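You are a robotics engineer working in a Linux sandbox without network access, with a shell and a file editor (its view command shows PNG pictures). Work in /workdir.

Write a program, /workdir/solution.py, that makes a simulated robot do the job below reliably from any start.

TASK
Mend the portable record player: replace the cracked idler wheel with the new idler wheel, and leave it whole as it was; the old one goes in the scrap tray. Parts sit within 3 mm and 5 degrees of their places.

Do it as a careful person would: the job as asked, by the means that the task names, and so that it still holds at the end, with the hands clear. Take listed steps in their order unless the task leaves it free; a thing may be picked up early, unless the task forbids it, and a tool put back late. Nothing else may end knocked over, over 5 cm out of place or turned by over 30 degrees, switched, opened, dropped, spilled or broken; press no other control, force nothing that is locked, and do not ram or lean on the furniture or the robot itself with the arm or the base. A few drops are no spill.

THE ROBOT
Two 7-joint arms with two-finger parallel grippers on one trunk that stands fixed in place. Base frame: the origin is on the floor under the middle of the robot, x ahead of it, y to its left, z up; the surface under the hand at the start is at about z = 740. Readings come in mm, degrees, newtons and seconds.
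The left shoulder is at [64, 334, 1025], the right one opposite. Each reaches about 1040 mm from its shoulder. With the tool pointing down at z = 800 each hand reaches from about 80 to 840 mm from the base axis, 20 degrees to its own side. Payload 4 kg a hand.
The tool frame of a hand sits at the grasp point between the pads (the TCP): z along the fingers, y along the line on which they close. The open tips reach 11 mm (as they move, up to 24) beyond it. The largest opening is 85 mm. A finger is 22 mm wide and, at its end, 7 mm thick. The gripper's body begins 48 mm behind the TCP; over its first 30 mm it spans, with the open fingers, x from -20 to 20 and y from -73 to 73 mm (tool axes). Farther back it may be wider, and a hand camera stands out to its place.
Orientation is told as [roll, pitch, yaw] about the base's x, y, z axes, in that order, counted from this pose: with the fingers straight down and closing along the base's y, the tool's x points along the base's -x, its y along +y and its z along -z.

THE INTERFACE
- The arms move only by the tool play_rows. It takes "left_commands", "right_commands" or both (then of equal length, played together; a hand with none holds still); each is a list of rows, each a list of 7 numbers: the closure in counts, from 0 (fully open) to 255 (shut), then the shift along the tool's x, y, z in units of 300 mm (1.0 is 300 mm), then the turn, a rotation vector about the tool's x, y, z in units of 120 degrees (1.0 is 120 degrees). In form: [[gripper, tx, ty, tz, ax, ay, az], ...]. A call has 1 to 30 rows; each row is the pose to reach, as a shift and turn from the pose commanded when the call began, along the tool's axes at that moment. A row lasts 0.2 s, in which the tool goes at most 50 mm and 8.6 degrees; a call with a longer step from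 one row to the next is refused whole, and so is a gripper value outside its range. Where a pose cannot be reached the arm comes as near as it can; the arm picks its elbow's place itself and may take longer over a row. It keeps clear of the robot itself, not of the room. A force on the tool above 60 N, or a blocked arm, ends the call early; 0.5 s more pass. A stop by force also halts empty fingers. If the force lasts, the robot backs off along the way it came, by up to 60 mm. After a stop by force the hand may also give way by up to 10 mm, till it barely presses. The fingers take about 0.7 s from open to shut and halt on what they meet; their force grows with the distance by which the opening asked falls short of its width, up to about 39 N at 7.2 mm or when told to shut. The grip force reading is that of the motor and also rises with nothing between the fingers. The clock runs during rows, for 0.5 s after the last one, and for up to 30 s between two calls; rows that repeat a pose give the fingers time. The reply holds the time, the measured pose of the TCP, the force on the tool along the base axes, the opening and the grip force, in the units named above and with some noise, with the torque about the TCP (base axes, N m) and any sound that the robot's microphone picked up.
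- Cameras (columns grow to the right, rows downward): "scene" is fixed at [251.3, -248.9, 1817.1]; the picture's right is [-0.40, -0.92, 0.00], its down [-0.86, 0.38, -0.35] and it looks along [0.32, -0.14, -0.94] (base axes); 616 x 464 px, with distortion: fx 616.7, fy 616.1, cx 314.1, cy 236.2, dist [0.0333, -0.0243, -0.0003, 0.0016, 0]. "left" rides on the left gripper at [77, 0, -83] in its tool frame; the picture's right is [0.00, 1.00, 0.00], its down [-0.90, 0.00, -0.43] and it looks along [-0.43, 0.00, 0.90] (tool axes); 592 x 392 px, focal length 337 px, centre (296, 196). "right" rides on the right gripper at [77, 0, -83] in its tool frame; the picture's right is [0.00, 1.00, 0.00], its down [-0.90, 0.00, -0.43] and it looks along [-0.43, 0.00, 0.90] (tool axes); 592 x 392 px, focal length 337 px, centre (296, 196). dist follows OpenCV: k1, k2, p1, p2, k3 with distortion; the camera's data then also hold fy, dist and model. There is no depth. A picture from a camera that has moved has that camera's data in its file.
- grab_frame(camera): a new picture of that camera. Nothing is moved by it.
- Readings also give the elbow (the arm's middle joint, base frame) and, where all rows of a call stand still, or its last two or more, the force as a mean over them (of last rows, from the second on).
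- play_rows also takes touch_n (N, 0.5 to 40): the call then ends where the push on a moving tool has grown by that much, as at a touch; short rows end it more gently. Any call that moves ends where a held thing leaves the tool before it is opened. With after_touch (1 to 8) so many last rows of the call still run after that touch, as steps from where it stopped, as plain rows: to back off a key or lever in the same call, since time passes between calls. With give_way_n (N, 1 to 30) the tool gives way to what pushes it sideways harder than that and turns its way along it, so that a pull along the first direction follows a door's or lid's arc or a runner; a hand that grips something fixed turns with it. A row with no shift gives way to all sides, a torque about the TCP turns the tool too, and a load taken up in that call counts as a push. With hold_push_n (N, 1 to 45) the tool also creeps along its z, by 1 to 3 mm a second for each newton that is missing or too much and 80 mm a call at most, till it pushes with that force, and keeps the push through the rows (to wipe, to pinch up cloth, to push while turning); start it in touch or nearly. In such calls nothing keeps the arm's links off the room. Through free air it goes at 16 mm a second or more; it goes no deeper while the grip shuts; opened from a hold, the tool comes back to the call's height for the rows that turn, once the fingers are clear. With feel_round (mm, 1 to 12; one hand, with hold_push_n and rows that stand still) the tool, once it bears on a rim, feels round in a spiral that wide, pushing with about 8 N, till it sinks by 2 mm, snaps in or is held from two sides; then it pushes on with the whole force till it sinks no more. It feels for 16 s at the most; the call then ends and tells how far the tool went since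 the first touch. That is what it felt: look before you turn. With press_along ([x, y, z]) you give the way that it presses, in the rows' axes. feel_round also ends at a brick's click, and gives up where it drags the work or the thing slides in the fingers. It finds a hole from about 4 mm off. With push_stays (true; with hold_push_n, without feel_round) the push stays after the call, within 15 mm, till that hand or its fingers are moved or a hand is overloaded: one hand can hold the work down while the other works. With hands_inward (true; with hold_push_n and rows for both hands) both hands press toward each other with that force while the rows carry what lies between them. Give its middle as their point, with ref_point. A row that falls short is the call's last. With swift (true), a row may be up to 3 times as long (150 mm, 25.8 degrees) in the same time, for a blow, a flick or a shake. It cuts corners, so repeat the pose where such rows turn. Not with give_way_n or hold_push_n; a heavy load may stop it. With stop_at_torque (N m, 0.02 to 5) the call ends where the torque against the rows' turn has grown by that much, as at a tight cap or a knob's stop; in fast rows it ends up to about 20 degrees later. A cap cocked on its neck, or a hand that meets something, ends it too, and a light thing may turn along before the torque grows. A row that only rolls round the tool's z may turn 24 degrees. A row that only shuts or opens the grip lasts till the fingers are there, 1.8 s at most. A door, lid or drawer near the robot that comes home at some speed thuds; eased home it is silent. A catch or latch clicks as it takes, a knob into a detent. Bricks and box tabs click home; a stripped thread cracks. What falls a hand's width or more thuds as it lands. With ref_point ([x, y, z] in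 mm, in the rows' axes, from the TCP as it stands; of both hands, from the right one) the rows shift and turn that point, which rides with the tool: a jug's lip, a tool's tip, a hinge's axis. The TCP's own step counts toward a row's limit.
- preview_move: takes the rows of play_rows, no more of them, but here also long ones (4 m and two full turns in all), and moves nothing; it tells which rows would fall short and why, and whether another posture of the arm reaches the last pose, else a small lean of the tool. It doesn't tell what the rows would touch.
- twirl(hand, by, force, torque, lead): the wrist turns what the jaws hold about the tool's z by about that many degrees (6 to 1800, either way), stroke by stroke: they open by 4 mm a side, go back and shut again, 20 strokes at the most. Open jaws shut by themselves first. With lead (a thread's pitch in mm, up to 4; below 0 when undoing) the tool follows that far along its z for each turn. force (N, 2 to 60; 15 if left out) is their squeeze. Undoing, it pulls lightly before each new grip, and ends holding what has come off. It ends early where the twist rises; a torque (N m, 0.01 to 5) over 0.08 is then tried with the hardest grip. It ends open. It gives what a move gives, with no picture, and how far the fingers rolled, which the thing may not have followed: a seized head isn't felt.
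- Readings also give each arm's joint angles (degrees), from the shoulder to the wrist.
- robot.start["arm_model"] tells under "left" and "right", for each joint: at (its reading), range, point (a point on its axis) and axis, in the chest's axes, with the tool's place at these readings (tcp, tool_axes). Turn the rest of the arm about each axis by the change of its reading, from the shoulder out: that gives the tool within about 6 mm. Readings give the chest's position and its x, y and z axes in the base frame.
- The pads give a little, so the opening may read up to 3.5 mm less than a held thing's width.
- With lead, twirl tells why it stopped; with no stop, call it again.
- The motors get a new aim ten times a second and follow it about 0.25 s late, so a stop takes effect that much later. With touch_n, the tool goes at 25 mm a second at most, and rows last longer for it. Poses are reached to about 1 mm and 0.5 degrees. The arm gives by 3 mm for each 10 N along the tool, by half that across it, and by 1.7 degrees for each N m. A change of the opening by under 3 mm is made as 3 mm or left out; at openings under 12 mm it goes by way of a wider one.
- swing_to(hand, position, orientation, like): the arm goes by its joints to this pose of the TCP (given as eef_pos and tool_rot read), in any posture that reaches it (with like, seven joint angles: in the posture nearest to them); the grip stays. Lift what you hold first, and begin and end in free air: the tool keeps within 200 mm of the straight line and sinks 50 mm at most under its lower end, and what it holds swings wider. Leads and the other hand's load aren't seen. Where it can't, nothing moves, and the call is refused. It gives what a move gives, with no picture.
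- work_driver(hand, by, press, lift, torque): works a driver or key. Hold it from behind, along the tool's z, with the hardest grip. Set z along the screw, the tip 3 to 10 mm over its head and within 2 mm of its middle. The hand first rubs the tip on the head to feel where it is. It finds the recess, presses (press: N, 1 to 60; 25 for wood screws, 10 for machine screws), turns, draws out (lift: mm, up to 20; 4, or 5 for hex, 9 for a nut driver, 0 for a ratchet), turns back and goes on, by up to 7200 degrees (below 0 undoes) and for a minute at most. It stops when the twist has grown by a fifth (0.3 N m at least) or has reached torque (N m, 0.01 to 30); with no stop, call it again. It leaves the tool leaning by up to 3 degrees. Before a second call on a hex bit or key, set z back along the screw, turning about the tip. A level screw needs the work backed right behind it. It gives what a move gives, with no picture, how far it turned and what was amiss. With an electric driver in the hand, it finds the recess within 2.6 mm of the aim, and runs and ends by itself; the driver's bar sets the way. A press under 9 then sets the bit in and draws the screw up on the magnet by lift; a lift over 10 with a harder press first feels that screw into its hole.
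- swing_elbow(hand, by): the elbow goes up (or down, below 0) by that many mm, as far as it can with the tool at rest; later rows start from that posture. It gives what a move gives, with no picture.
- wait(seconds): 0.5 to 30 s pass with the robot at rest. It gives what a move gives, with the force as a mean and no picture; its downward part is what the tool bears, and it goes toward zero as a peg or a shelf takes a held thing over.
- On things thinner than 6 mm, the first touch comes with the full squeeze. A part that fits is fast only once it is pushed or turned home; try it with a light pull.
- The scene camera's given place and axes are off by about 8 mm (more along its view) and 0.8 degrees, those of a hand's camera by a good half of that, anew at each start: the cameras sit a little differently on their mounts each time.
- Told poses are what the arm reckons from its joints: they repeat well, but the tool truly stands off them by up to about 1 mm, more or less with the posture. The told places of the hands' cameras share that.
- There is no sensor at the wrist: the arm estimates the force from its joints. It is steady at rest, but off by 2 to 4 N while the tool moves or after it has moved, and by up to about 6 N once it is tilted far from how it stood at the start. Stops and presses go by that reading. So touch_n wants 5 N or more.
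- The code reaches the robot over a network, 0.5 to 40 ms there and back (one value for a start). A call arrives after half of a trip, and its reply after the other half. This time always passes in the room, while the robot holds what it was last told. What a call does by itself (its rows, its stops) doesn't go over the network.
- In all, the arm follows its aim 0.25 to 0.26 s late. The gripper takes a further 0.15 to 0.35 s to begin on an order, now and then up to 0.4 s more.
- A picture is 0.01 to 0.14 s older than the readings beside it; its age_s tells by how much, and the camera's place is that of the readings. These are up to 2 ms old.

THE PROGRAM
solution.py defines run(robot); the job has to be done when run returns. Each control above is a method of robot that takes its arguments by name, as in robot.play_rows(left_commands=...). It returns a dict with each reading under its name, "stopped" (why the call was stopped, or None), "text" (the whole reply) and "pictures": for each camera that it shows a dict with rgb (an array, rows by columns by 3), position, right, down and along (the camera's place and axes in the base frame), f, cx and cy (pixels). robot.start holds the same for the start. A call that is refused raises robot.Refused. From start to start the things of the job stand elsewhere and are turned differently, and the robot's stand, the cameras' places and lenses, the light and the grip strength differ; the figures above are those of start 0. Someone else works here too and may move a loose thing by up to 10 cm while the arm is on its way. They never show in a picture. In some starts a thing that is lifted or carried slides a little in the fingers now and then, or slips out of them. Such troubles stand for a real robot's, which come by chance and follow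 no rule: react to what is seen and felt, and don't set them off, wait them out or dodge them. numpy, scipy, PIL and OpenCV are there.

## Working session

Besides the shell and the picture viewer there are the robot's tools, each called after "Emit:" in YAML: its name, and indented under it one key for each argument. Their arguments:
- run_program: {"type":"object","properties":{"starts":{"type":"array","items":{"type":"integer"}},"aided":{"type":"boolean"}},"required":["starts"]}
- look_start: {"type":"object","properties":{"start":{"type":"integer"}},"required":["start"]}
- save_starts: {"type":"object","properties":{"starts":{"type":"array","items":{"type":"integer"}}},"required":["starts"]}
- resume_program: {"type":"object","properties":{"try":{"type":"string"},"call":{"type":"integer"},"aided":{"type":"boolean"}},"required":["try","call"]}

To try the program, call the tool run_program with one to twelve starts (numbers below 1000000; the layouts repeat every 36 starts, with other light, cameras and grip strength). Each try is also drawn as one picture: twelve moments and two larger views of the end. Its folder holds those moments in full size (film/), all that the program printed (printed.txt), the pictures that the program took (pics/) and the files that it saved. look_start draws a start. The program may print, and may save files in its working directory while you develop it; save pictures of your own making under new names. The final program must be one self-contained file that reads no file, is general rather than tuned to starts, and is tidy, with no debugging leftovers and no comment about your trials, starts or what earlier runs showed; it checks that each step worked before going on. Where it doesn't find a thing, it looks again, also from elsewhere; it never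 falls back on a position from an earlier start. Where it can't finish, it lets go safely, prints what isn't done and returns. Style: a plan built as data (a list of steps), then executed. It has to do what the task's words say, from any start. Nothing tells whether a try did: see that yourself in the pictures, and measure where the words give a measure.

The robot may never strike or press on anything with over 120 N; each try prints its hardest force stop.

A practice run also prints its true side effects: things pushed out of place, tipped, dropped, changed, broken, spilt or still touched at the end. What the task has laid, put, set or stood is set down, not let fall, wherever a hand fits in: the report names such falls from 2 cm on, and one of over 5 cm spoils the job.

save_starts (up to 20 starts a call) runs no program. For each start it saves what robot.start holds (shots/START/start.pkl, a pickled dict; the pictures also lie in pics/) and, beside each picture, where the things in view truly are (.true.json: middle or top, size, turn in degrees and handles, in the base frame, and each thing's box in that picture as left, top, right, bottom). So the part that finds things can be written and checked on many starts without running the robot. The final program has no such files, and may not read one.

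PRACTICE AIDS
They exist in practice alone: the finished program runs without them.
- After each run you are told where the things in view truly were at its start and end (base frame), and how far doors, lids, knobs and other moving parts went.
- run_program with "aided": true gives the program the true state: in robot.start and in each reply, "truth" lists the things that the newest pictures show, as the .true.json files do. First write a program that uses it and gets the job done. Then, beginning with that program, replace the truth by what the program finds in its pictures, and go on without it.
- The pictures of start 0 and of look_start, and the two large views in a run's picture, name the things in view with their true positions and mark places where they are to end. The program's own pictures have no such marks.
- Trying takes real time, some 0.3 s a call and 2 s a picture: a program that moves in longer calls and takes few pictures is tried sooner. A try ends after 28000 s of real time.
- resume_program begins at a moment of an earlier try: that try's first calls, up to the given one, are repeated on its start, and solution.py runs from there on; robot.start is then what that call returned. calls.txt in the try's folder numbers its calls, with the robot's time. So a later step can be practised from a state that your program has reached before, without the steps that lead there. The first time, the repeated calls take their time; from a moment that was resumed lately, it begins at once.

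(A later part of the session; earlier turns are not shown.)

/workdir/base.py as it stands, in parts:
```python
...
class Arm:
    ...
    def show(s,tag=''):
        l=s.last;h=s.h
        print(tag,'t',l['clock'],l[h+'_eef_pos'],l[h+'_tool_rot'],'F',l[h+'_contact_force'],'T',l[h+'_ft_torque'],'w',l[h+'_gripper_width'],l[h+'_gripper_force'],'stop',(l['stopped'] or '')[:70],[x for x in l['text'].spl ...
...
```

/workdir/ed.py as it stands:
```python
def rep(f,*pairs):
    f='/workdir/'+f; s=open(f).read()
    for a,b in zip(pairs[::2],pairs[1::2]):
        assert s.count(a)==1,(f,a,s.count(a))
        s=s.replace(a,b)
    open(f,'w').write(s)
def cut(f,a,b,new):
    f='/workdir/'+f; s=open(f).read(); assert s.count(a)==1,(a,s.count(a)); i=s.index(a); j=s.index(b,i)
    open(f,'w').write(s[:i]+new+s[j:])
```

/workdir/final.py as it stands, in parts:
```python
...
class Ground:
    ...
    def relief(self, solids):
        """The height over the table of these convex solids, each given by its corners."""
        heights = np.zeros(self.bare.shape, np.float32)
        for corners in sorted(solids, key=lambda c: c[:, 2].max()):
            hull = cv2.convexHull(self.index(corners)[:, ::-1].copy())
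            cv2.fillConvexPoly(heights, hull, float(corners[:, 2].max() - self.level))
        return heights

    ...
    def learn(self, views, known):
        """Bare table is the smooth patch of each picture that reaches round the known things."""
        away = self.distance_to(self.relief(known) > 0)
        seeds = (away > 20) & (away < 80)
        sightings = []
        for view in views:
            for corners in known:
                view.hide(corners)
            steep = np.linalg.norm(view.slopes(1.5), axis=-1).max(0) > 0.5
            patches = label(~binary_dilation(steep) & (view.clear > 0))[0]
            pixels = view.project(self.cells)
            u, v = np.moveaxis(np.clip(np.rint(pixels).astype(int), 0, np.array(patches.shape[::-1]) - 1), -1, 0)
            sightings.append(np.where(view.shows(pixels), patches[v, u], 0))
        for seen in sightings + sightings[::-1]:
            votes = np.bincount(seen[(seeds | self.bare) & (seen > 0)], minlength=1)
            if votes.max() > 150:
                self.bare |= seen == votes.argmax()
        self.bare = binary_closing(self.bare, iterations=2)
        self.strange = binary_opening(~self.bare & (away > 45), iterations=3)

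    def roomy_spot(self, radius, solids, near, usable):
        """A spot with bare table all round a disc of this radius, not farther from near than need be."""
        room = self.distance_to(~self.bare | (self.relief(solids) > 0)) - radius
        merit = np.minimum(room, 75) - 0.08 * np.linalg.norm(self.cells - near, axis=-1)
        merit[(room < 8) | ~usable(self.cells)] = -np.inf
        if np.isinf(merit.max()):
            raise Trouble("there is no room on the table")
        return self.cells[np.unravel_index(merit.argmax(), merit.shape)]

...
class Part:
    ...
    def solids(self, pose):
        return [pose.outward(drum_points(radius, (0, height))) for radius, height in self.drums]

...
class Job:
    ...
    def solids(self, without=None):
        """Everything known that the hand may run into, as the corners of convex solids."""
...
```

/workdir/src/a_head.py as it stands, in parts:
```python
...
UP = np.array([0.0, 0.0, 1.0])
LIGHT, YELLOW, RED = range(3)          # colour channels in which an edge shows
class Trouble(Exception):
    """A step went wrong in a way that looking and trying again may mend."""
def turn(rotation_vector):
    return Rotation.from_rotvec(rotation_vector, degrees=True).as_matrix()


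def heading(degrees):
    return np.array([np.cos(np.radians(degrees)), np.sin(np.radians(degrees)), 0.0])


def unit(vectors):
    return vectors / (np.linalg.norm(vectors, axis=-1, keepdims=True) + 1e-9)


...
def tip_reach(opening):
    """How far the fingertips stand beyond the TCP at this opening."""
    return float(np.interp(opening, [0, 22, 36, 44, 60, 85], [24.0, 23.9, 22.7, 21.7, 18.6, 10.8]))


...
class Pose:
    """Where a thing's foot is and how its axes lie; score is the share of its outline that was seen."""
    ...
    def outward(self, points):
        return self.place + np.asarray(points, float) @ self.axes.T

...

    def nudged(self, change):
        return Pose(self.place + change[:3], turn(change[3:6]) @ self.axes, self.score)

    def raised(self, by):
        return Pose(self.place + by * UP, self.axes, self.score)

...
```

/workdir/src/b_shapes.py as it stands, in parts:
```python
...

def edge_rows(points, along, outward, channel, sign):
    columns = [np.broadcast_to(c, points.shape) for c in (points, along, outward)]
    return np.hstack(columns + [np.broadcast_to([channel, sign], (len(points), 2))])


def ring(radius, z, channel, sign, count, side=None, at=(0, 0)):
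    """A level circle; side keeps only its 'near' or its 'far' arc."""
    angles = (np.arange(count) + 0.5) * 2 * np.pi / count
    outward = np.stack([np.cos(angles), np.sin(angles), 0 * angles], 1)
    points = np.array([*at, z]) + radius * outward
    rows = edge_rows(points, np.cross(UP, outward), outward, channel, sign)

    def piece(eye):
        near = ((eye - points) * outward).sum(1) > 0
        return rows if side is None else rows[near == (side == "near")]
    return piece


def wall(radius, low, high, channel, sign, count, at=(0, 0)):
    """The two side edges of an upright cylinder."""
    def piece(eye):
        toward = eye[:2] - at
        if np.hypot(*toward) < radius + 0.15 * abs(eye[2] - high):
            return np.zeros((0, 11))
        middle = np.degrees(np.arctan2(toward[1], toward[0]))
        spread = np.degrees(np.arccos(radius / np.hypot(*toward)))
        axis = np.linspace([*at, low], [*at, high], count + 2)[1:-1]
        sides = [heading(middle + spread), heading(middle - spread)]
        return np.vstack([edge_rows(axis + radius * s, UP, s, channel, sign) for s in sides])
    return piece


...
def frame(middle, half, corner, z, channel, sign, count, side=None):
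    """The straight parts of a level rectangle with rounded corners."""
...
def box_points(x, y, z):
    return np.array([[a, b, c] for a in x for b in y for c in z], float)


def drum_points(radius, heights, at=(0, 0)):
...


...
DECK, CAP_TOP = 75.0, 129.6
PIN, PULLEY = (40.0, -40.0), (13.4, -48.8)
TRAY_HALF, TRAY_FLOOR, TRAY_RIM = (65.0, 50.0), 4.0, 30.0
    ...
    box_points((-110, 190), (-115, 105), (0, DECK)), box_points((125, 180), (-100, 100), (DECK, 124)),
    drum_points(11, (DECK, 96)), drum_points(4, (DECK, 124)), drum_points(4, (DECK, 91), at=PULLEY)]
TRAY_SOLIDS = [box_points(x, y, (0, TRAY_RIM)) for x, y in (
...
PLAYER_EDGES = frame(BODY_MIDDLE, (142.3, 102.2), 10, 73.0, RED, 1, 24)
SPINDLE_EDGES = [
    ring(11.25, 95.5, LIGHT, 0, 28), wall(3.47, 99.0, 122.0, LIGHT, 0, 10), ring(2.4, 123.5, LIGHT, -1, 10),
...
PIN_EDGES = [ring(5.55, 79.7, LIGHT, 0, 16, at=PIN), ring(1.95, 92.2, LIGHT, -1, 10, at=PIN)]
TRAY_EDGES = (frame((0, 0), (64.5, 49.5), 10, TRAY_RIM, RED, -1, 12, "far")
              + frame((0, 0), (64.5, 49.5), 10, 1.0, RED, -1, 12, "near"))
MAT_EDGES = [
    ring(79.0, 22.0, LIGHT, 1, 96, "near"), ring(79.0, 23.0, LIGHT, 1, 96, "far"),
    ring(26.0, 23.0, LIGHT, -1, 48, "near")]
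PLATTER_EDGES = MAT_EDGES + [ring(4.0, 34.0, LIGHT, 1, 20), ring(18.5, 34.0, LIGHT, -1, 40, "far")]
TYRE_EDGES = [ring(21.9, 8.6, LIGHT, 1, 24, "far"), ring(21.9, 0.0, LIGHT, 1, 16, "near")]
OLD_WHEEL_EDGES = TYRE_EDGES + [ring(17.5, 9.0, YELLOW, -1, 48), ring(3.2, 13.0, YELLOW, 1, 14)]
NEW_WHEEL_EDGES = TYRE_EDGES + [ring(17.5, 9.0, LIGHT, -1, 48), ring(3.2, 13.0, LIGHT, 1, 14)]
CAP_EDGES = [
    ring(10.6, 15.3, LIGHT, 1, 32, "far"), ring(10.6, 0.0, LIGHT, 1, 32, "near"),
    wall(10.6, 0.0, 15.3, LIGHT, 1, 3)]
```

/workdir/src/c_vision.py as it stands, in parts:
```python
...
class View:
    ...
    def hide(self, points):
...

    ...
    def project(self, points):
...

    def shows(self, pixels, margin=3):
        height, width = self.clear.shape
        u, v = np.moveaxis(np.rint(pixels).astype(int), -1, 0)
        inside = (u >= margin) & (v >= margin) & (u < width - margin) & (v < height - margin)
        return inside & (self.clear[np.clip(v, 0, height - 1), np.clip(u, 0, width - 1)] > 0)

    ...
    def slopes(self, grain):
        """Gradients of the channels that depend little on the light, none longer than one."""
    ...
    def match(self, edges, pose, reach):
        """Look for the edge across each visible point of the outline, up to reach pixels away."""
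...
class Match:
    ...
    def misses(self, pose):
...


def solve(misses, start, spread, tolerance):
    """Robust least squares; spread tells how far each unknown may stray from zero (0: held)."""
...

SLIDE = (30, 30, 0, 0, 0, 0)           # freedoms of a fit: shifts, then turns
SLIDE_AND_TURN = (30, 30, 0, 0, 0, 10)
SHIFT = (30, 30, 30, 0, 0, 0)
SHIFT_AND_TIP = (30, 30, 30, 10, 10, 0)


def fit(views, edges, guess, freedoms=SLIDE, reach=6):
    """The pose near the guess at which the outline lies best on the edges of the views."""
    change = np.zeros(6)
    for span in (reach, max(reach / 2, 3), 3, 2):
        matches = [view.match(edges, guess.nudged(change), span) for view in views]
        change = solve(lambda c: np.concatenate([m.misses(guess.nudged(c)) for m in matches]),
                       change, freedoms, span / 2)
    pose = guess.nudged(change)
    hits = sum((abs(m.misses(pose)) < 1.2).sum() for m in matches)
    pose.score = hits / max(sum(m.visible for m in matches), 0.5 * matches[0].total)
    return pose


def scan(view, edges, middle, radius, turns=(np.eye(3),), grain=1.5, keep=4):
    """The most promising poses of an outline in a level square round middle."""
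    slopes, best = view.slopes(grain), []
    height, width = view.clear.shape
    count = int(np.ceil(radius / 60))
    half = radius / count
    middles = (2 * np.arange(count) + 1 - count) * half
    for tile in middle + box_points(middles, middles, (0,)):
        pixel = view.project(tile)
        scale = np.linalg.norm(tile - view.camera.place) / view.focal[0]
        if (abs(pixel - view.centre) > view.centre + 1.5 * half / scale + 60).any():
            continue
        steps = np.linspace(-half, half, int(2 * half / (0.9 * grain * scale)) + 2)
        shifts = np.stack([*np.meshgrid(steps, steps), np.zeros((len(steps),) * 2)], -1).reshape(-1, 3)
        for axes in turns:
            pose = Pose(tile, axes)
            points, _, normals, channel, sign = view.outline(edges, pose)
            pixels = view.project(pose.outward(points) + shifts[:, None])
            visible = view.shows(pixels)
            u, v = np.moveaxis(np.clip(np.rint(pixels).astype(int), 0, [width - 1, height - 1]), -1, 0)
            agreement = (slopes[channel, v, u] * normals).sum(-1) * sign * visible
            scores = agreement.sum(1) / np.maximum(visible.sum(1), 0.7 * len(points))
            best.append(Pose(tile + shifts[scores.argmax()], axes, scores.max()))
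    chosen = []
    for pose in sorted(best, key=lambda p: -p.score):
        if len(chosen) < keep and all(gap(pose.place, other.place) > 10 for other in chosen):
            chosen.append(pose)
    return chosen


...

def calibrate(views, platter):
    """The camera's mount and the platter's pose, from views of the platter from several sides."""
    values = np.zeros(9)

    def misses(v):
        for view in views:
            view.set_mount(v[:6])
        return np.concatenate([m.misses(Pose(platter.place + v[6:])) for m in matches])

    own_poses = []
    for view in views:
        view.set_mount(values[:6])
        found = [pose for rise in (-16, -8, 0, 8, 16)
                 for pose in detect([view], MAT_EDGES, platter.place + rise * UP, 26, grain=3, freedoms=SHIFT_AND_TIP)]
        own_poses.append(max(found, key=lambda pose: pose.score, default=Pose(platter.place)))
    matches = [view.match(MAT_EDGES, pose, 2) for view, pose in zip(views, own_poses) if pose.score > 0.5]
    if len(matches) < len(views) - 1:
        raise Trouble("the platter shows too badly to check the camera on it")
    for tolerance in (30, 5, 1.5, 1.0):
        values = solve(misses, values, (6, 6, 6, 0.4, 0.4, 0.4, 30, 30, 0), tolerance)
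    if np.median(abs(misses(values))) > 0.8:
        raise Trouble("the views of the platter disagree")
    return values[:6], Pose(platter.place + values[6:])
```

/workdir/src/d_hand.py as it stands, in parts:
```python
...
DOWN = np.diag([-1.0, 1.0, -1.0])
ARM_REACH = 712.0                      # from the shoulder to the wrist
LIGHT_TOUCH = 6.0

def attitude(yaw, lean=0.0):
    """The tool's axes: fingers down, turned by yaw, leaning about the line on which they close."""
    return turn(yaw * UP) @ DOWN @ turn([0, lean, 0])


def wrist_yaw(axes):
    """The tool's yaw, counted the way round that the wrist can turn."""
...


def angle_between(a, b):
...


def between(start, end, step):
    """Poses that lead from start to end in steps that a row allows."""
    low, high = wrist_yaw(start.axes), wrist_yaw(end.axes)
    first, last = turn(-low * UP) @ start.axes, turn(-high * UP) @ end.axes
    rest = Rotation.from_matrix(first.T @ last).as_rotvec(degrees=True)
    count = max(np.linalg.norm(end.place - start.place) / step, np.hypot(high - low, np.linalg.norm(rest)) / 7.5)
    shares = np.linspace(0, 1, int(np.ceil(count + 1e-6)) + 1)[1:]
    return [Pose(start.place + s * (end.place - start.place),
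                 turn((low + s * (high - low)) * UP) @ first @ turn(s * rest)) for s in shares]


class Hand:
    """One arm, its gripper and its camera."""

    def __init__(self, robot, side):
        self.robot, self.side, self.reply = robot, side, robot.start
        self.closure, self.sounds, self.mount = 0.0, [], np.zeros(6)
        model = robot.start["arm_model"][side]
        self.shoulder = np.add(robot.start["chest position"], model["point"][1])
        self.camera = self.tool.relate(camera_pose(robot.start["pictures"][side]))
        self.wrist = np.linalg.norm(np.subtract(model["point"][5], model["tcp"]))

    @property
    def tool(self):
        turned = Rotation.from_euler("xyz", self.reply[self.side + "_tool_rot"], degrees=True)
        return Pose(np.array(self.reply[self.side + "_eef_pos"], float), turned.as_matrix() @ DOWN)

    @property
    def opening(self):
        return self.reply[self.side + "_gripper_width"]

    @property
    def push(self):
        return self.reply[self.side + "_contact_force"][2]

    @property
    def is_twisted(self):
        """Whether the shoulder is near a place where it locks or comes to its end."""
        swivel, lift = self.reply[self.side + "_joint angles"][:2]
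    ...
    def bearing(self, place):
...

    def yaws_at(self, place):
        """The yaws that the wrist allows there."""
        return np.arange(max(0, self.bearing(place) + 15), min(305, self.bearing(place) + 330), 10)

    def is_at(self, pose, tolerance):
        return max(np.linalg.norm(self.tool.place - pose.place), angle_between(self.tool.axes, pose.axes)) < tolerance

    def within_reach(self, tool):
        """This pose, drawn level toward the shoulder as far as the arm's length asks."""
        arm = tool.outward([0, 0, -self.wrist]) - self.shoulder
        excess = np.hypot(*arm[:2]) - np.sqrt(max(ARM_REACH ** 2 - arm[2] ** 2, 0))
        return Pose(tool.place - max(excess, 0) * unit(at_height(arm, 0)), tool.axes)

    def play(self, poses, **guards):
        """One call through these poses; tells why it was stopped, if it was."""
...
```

View /tmp/a.png

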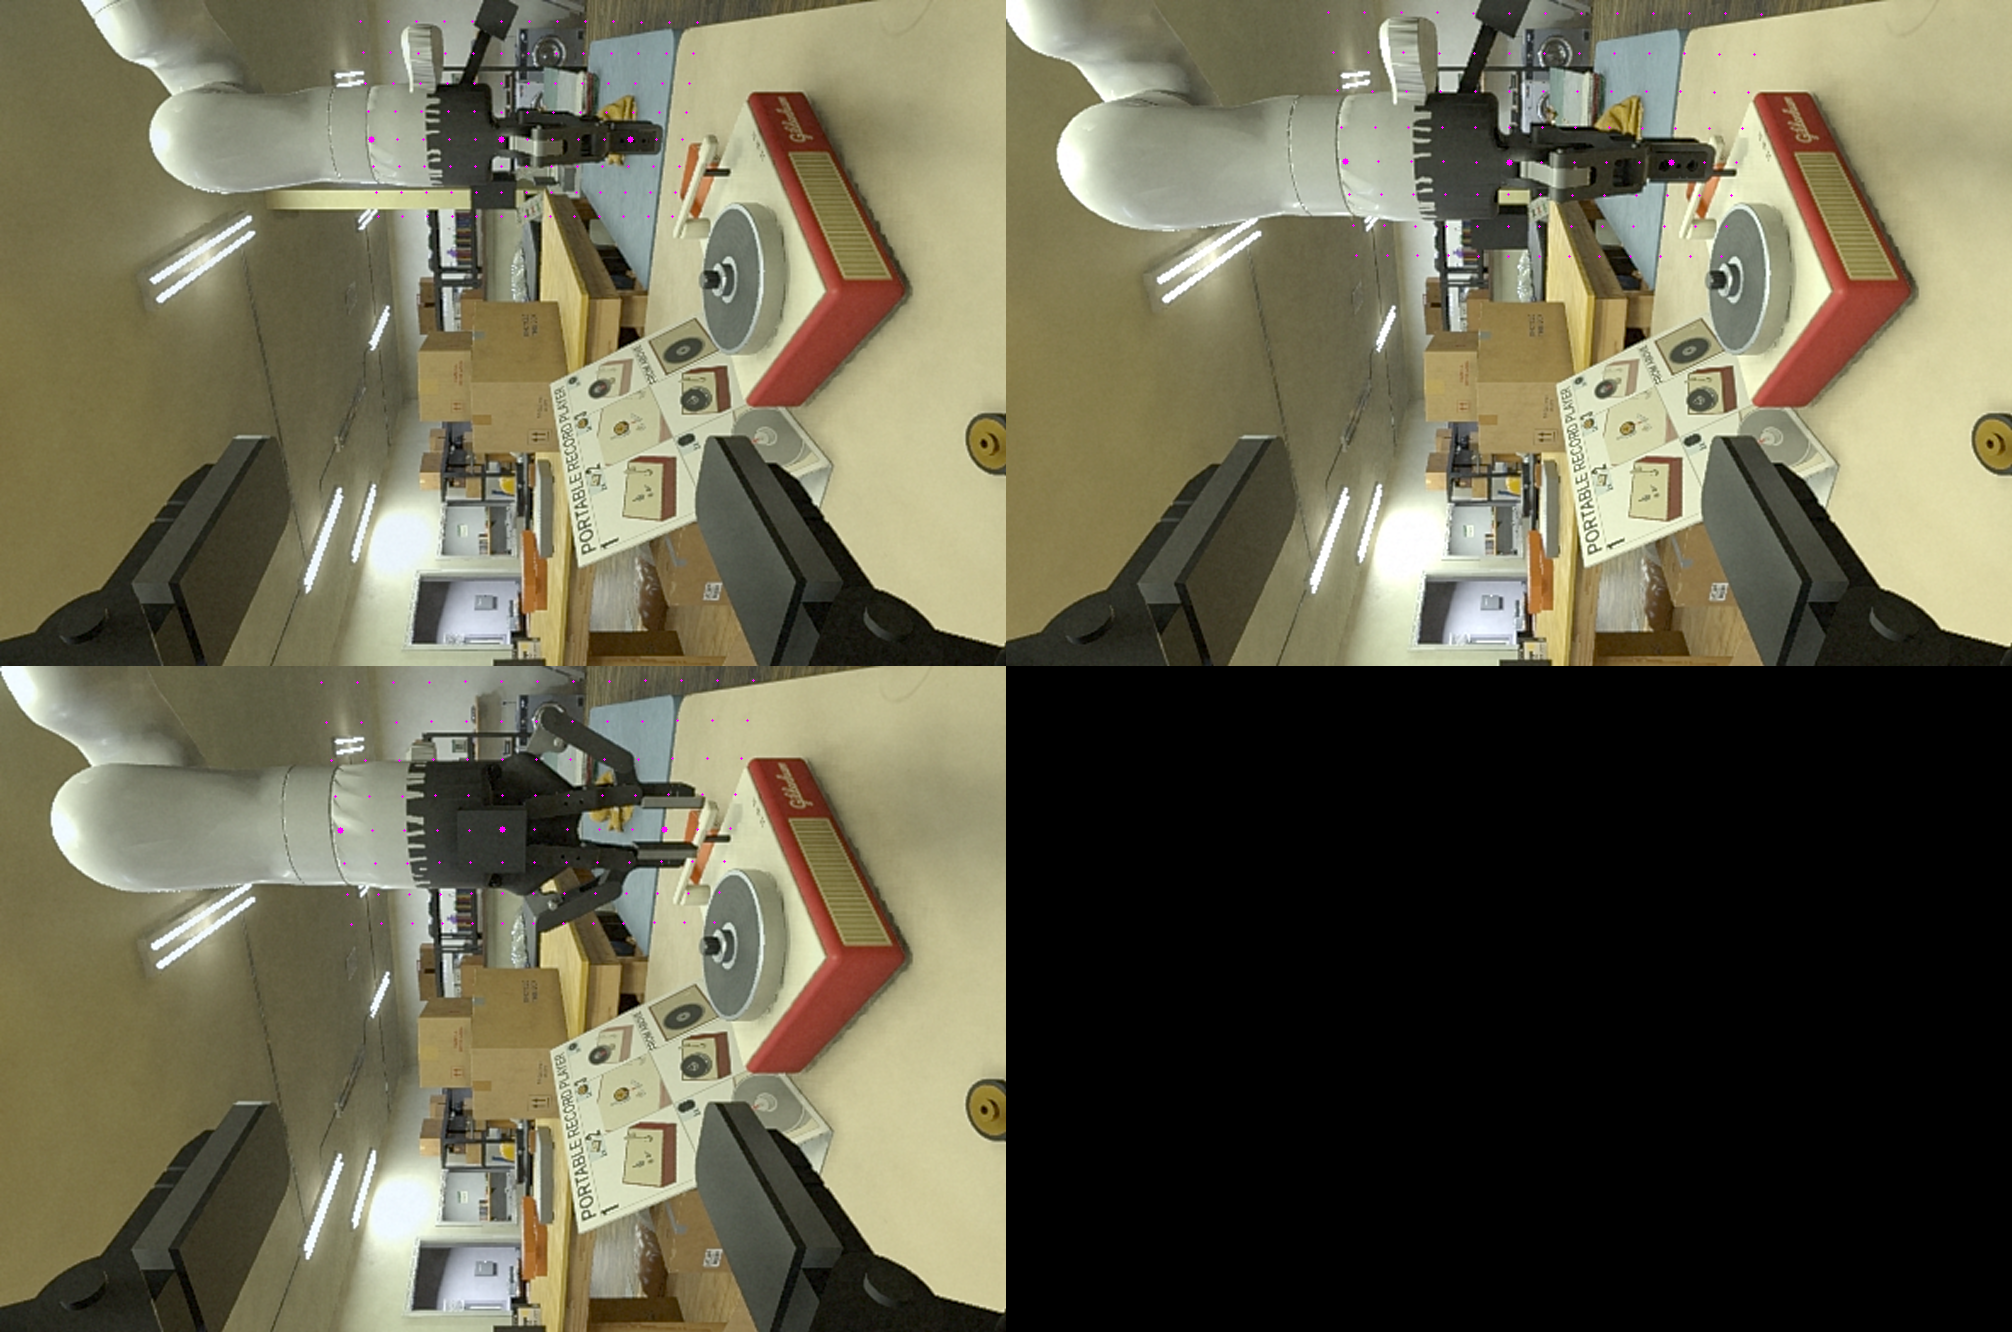

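```bash
cd /workdir && cp -r src src_v1 && cat > /tmp/e.py <<'E'
import sys; sys.path.insert(0,'/workdir')
from ed import *
# ---- head
rep('src/a_head.py','''    def nudged(self, change):
        return Pose(self.place + change[:3], turn(change[3:6]) @ self.axes, self.score)
''','''    def nudged(self, change, axes):
        """Shifted along these axes and turned about them."""
        return Pose(self.place + axes @ change[:3], turn(axes @ change[3:6]) @ self.axes, self.score)
''','''    @property
    def tilt(self):
        return float(np.degrees(np.arccos(np.clip(self.axes[2, 2], -1, 1))))
''','''    @property
    def tilt(self):
        return float(np.degrees(np.arccos(np.clip(self.axes[2, 2], -1, 1))))

    @property
    def hinge(self):
        """The level line about which it is tilted."""
        return heading(np.degrees(np.arctan2(self.axes[1, 2], self.axes[0, 2])) + 90)
''')
# ---- shapes
cut('src/b_shapes.py','def ring(','def wall(','''def ring(radius, z, channel, sign, count, faces=(), at=(0, 0)):
    """A circle round the axis.  With faces, it shows where just one of them is turned to the eye."""
    angles = (np.arange(count) + 0.5) * 2 * np.pi / count
    radial = np.stack([np.cos(angles), np.sin(angles), 0 * angles], 1)
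    normals = [radial * np.cos(np.radians(face)) + UP * np.sin(np.radians(face)) for face in faces]
    points = np.array([*at, z]) + radius * radial
    rows = edge_rows(points, np.cross(UP, radial), sum(normals) if len(faces) > 1 else radial, channel, sign)

    def piece(eye):
        return rows[sum(((eye - points) * normal).sum(1) > 0 for normal in normals) == 1] if faces else rows
    return piece


''')
rep('src/b_shapes.py','''def edge_rows(''','''BOTTOM, SIDE, BEVEL, TOP = -90, 0, 45, 90              # faces of a round thing, by the rise of their normals


def edge_rows(''',
'drum_points(4, (DECK, 91), at=PULLEY)]','drum_points(4, (DECK, 91), at=PULLEY),\n    drum_points(3, (DECK, 93), at=PIN)]')
s=open('/workdir/src/b_shapes.py').read()
s=s[:s.index('SPINDLE_EDGES = [')]+'''TRAY_EDGES = (frame((0, 0), (64.5, 49.5), 10, TRAY_RIM, RED, -1, 12, "far")
              + frame((0, 0), (64.5, 49.5), 10, 1.0, RED, -1, 12, "near"))
MAT_EDGES = [
    ring(79.0, 22.0, LIGHT, 1, 96, [SIDE]), ring(79.0, 23.0, LIGHT, 1, 96, [SIDE, TOP]),
    ring(26.0, 23.0, LIGHT, -1, 48, [SIDE])]
PLATTER_EDGES = MAT_EDGES + [ring(4.0, 34.0, LIGHT, 1, 20), ring(18.5, 34.0, LIGHT, -1, 40, [SIDE, TOP])]
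CAP_EDGES = [
    ring(10.6, 0.0, LIGHT, 1, 32, [BOTTOM, SIDE]), wall(10.6, 0.0, 15.3, LIGHT, 1, 4),
    ring(10.6, 15.3, LIGHT, 1, 32, [SIDE, BEVEL]), ring(9.0, 17.0, LIGHT, 1, 32, [BEVEL, TOP]),
    ring(4.0, 0.0, LIGHT, 1, 14, [BOTTOM])]


def wheel_edges(brass):
    """The outline of an idler wheel; brass is the channel in which its disc stands out from its tyre."""
    return [ring(21.9, 0.0, LIGHT, 1, 20, [BOTTOM, SIDE]), ring(21.9, 8.6, LIGHT, 1, 20, [SIDE, TOP]),
            ring(17.5, 9.0, brass, -1, 48, [TOP]), ring(3.2, 13.0, brass, 1, 14, [TOP]),
            ring(17.5, 0.0, brass, -1, 48, [BOTTOM]), ring(3.2, 0.0, brass, 1, 14, [BOTTOM])]


'''
open('/workdir/src/b_shapes.py','w').write(s)
# ---- vision
cut('src/c_vision.py','SLIDE = (30','def scan(','''SLIDE = (30, 30, 0, 0, 0, 0)           # freedoms of a fit: shifts, then turns
SLIDE_AND_TURN = (30, 30, 0, 0, 0, 10)
SHIFT = (30, 30, 30, 0, 0, 0)
SHIFT_AND_TIP = (30, 30, 30, 10, 10, 0)
FREE = (30, 30, 30, 10, 10, 10)
ON_THE_PADS = (10, 0.3, 10, 0, 2, 0)
STILL = (0.01, 0.01, 0, 0, 0, 0)


def count_hits(matches, pose):
    """How many points of the outline lie on edges, and how many show.  One view of three may be blocked."""
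    counts = [((abs(m.misses(pose)) < 1.2).sum(), m.visible) for m in matches if m.visible]
    counts.sort(key=lambda count: count[0] / count[1])
    return np.sum([(0, 0)] + counts[len(counts) // 3:], 0)


def fit(views, edges, guess, freedoms=SLIDE, reach=6, axes=np.eye(3)):
    """The pose near the guess at which the outline lies best on the edges of the views."""
    change = np.zeros(6)
    for span in (reach, max(reach / 2, 3), 3, 2):
        matches = [view.match(edges, guess.nudged(change, axes), span) for view in views]
        change = solve(lambda c: np.concatenate([m.misses(guess.nudged(c, axes)) for m in matches]),
                       change, freedoms, span / 2)
    pose = guess.nudged(change, axes)
    hits, visible = count_hits(matches, pose)
    pose.score = hits / max(visible, 0.5 * matches[0].total)
    return pose


def evidence(views, edges, pose):
    """Hits less misses: unlike the score, that gives credit for marks which show in this pose alone."""
    matches = [view.match(edges, pose, 2) for view in views]
    return sum(2 * (abs(m.misses(pose)) < 1.0).sum() - m.visible for m in matches)


''')
rep('src/c_vision.py','''    def shows(self''','''    def in_line_with(self, point, z):
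        """The point at this height that shows where the given one does."""
        ray = point - self.camera.place
        return self.camera.place + ray * (z - self.camera.place[2]) / ray[2]

    def shows(self''','''def calibrate(''','''def tipped(*tilts):
    """Axes of a round thing that is tipped by these angles, to all sides."""
    return [turn(tilt * heading(side)) for tilt in tilts for side in range(0, 360, 30 if tilt % 180 else 360)]


def calibrate(''')
# ---- hand
cut('src/d_hand.py','ARM_REACH =','def attitude','''UPPER_ARM, FOREARM, ARM_REACH = 420.0, 314.0, 712.0
LEANS = -45.0, 70.0                    # how far the hand can lean over the table: camera down, camera up
LIGHT_TOUCH = 6.0


''')
cut('src/d_hand.py','def between(','class Hand','''def level_lean(hold):
    """The lean of the hand at which a thing that it holds like this would be upright."""
    return (np.degrees(np.arctan2(hold.axes[0, 2], -hold.axes[2, 2])) + 165) % 360 - 165


def blend(start, end, share):
    """A pose on the way from start to end."""
    low, high = wrist_yaw(start.axes), wrist_yaw(end.axes)
    first, last = turn(-low * UP) @ start.axes, turn(-high * UP) @ end.axes
    rest = Rotation.from_matrix(first.T @ last).as_rotvec(degrees=True)
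    return Pose(start.place + share * (end.place - start.place),
                turn((low + share * (high - low)) * UP) @ first @ turn(share * rest))


def between(start, end, step):
    """Poses that lead from start to end in steps that a row allows."""
    angle = 10 * angle_between(start.axes, blend(start, end, 0.1).axes)
    count = int(np.ceil(max(np.linalg.norm(end.place - start.place) / step, angle / 7.2, 1)))
    return [blend(start, end, (k + 1) / count) for k in range(count)]


def finger_points(opening):
    pad, tip = opening / 2, tip_reach(opening)
    side = np.vstack([box_points((-11, 0, 11), (pad, pad + 7), (tip,)),
                      box_points((-13, 0, 13), (pad, pad + 10, pad + 20), (tip - 24,))])
    return np.vstack([side, side * [1, -1, 1]])


def hand_points(opening):
    """Points all over the fingers, the knuckles, the camera and the wrist, in the tool's frame."""
    return np.vstack([finger_points(opening), box_points((-20, 0, 20), np.linspace(-73, 73, 7), (-48,)),
                      box_points((50, 76, 102), (-22, 0, 22), (-82,)), box_points((60, 82), (-45, 0, 45), (-145,)),
                      drum_points(40, np.arange(-105, -340, -45))[::3]])


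''')
rep('src/d_hand.py','''    def yaws_at(self, place):
        """The yaws that the wrist allows there."""
        return np.arange(max(0, self.bearing(place) + 15), min(305, self.bearing(place) + 330), 10)
''','''    def yaws_at(self, place):
        """The yaws that the wrist allows there."""
        return np.arange(max(0, self.bearing(place) + 15), min(305, self.bearing(place) + 330), 10)

    def can_reach(self, tool):
        """Whether the arm is long enough for this pose, and the wrist can turn and bend so far."""
        arm, yaws = tool.outward([0, 0, -self.wrist]) - self.shoulder, self.yaws_at(tool.place)
        span = np.linalg.norm(arm)
        if not (300 < span < ARM_REACH and yaws[0] - 5 < wrist_yaw(tool.axes) < yaws[-1] + 5):
            return False
        ahead = (span ** 2 + UPPER_ARM ** 2 - FOREARM ** 2) / (2 * span)
        elbow = ahead * unit(arm) + np.sqrt(UPPER_ARM ** 2 - ahead ** 2) * unit(UP - arm * arm[2] / span ** 2)
        return unit(arm - elbow) @ tool.axes[:, 2] > np.cos(np.radians(110))
''')
E
python3 /tmp/e.py
cat > src/e_ground.py <<'E'
# ---------------------------------------------------------------- the table

class Ground:
    """A grid over the table: which cells are bare, which are strange, and on which of those things may stand."""
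    CELL = 4.0
    TALLEST = 270.0                    # what is allowed for a strange thing
    HEADROOM = 16.0                    # under what is carried

    def __init__(self, level, views, known):
        """Bare table is the smooth patch of each picture that reaches round the known things."""
        self.level = level
        axes = np.arange(100, 1200, self.CELL), np.arange(-1200, 500, self.CELL), [level]
        self.cells = np.stack(np.meshgrid(*axes, indexing="ij"), -1)[:, :, 0]
        self.bare = np.zeros(self.cells.shape[:2], bool)
        away = self.distance_to(self.relief(known) > 0)
        seeds = (away > 20) & (away < 80)
        sightings = [self.patches(view, known) for view in views]
        for seen in sightings + sightings[::-1]:
            votes = np.bincount(seen[(seeds | self.bare) & (seen > 0)], minlength=1)
            if votes.max() > 150:
                self.bare |= seen == votes.argmax()
        self.bare = binary_closing(self.bare, iterations=2)
        self.strange = binary_opening(~self.bare & (away > 45), iterations=3)
        self.built_on = self.strange & (np.cumsum(self.bare, 0) * self.CELL > 100)

    def patches(self, view, known):
        """For each cell the number of the smooth patch that it lies in; 0 where it doesn't show."""
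        for corners in known:
            view.hide(corners)
        steep = np.linalg.norm(view.slopes(1.5), axis=-1).max(0) > 0.5
        numbers = label(~binary_dilation(steep) & (view.clear > 0))[0]
        pixels = view.project(self.cells)
        u, v = np.moveaxis(np.clip(np.rint(pixels).astype(int), 0, np.array(numbers.shape[::-1]) - 1), -1, 0)
        return np.where(view.shows(pixels), numbers[v, u], 0)

    def index(self, points):
        cells = np.rint((points[..., :2] - self.cells[0, 0, :2]) / self.CELL)
        return np.clip(cells, 0, np.array(self.bare.shape) - 1).astype(np.int32)

    def under(self, grid, points):
        return grid[tuple(np.moveaxis(self.index(points), -1, 0))]

    def relief(self, solids):
        """The height over the table of these convex solids, each given by its corners."""
        heights = np.zeros(self.bare.shape, np.float32)
        for corners in sorted(solids, key=lambda c: c[:, 2].max()):
            hull = cv2.convexHull(self.index(corners)[:, ::-1].copy())
            cv2.fillConvexPoly(heights, hull, float(corners[:, 2].max() - self.level))
        return heights

    def widened(self, heights, margin):
        disc = cv2.getStructuringElement(cv2.MORPH_ELLIPSE, (2 * round(margin / self.CELL) + 1,) * 2)
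        return cv2.dilate(np.float32(heights), disc)

    def depths(self, heights, points):
        """How deep each point lies under these heights."""
        return self.level + self.under(heights, points) - points[..., 2]

    def distance_to(self, cells):
        return distance_transform_edt(~cells) * self.CELL

    def roomy_spots(self, radius, solids, near, usable):
        """Spots with bare table all round a disc of this radius, each with its cost, the best first."""
        room = self.distance_to(~self.bare | (self.relief(solids) > 0)) - radius
        costs = 0.08 * np.linalg.norm(self.cells - near, axis=-1) - np.minimum(room, 75)
        costs[(room < 8) | ~usable(self.cells)] = np.inf
        spots = []
        while len(spots) < 12 and np.isfinite(costs.min()):
            spot = self.cells[np.unravel_index(costs.argmin(), costs.shape)]
            spots.append((spot, costs.min()))
            costs[np.linalg.norm(self.cells - spot, axis=-1) < 60] = np.inf
        if not spots:
            raise Trouble("there is no room on the table")
        return spots

    def crowding(self, tools, points, solids):
        """For each pose of the hand a cost for how deep its points come into things, or how near to them."""
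        heights, points = self.relief(solids), np.array([tool.outward(points) for tool in tools])
        layers = ((1.0, heights, 3), (0.1, heights, 14), (0.005, heights, 40),
                  (0.3, self.built_on * self.TALLEST / 2, 4), (0.03, self.built_on * self.TALLEST, 14))
        return sum(weight * np.clip(self.depths(self.widened(tops, margin), points), 0, 30).sum(1)
                   for weight, tops, margin in layers)

    def skyline(self, solids, spared=()):
        """The heights that a moving hand keeps above.  Strange things don't count within the spared solids."""
        built_on = self.built_on & (self.widened(self.relief(spared), 20) == 0)
        return self.widened(np.maximum(self.relief(solids), built_on * self.TALLEST), 18) + self.HEADROOM

    def lowest_way(self, ways, points, solids):
        """Of these ways with the same ends, the one that keeps lowest and best off the table's edge, with its heights."""
        start, goal = ways[0][0], ways[0][-1]
        skyline = self.skyline(solids, [start.outward(points), goal.outward(points)])
        peril = np.maximum(110 - self.distance_to(self.strange), 0)
        choices = []
        for way in ways:
            places = np.array([pose.place for pose in way])
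            floors = places[:, 2] + self.depths(skyline, np.array([pose.outward(points) for pose in way])).max(1)
            floors = np.r_[start.place[2], maximum_filter1d(floors, 3), goal.place[2]]
            heights = np.minimum(np.maximum.accumulate(floors), np.maximum.accumulate(floors[::-1])[::-1])[1:-1]
            cost = (heights - self.level + 2 * self.under(peril, places)).sum()
            choices.append((cost, [pose.raised(z - pose.place[2]) for pose, z in zip(way, heights)]))
        return min(choices, key=lambda choice: choice[0])[1] + [goal]


E
cat > t13.py <<'E'
import glob,re
exec(''.join(open(f).read() for f in sorted(glob.glob('/workdir/src/[a-d]_*.py'))))
h=Hand.__new__(Hand); h.shoulder=np.array([59.7,-335.5,1024.9]); h.wrist=309.5
for l in open('runs/014_start3/log.txt'):
    m=re.match(r'\[(\d+), (-?\d+)\] (\d+) (\d+) (.*)',l)
    if not m: continue
    short=re.match(r'right hand would fall short: row ([\d, ]+)',m[5]); short=[int(x) for x in short[1].split(',')] if short else []
    mine=[i+1 for i,le in enumerate((0,-20,-40,-55,-65,-40,0,20,35,45)) if not h.can_reach(Pose(np.array([float(m[1]),float(m[2]),770]),attitude(float(m[3]),le)))]
    if short or mine: print(m[1],m[2],m[4],short,mine)
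E
python3 t13.py
```

```text
450 -150 35 [] [3, 4, 5, 6]
450 -150 155 [5] [5, 9, 10]
450 -150 185 [5, 10] [4, 5, 9, 10]
450 -150 215 [] [5, 10]
550 -100 34 [] [10]
550 -100 124 [5] [4, 5]
550 -100 154 [4, 5, 6] [3, 4, 5, 6]
550 -100 184 [4, 5, 6] [3, 4, 5, 6]
550 -100 214 [4, 5, 6] [3, 4, 5, 6]
550 -100 244 [] [5]
480 0 21 [10] [10]
480 0 141 [4, 5, 6] [4, 5]
480 0 171 [4, 5, 6] [3, 4, 5, 6]
480 0 201 [4, 5, 6] [3, 4, 5, 6]
480 0 231 [5] [4, 5]
620 -200 16 [9, 10] [9, 10]
620 -200 46 [] [10]
620 -200 106 [] [5]
620 -200 136 [4, 5, 6] [3, 4, 5, 6]
620 -200 166 [3, 4, 5, 6] [3, 4, 5, 6]
620 -200 196 [3, 4, 5, 6] [3, 4, 5, 6]
620 -200 226 [4, 5, 6] [3, 4, 5, 6]
480 -700 41 [] [10]
480 -700 131 [4, 5, 6] [4, 5]
480 -700 161 [3, 4, 5, 6] [3, 4, 5, 6]
480 -700 191 [3, 4, 5, 6] [3, 4, 5, 6]
480 -700 221 [4, 5, 6] [3, 4, 5, 6]
480 -700 251 [] [5]
480 -700 311 [] [10]
```

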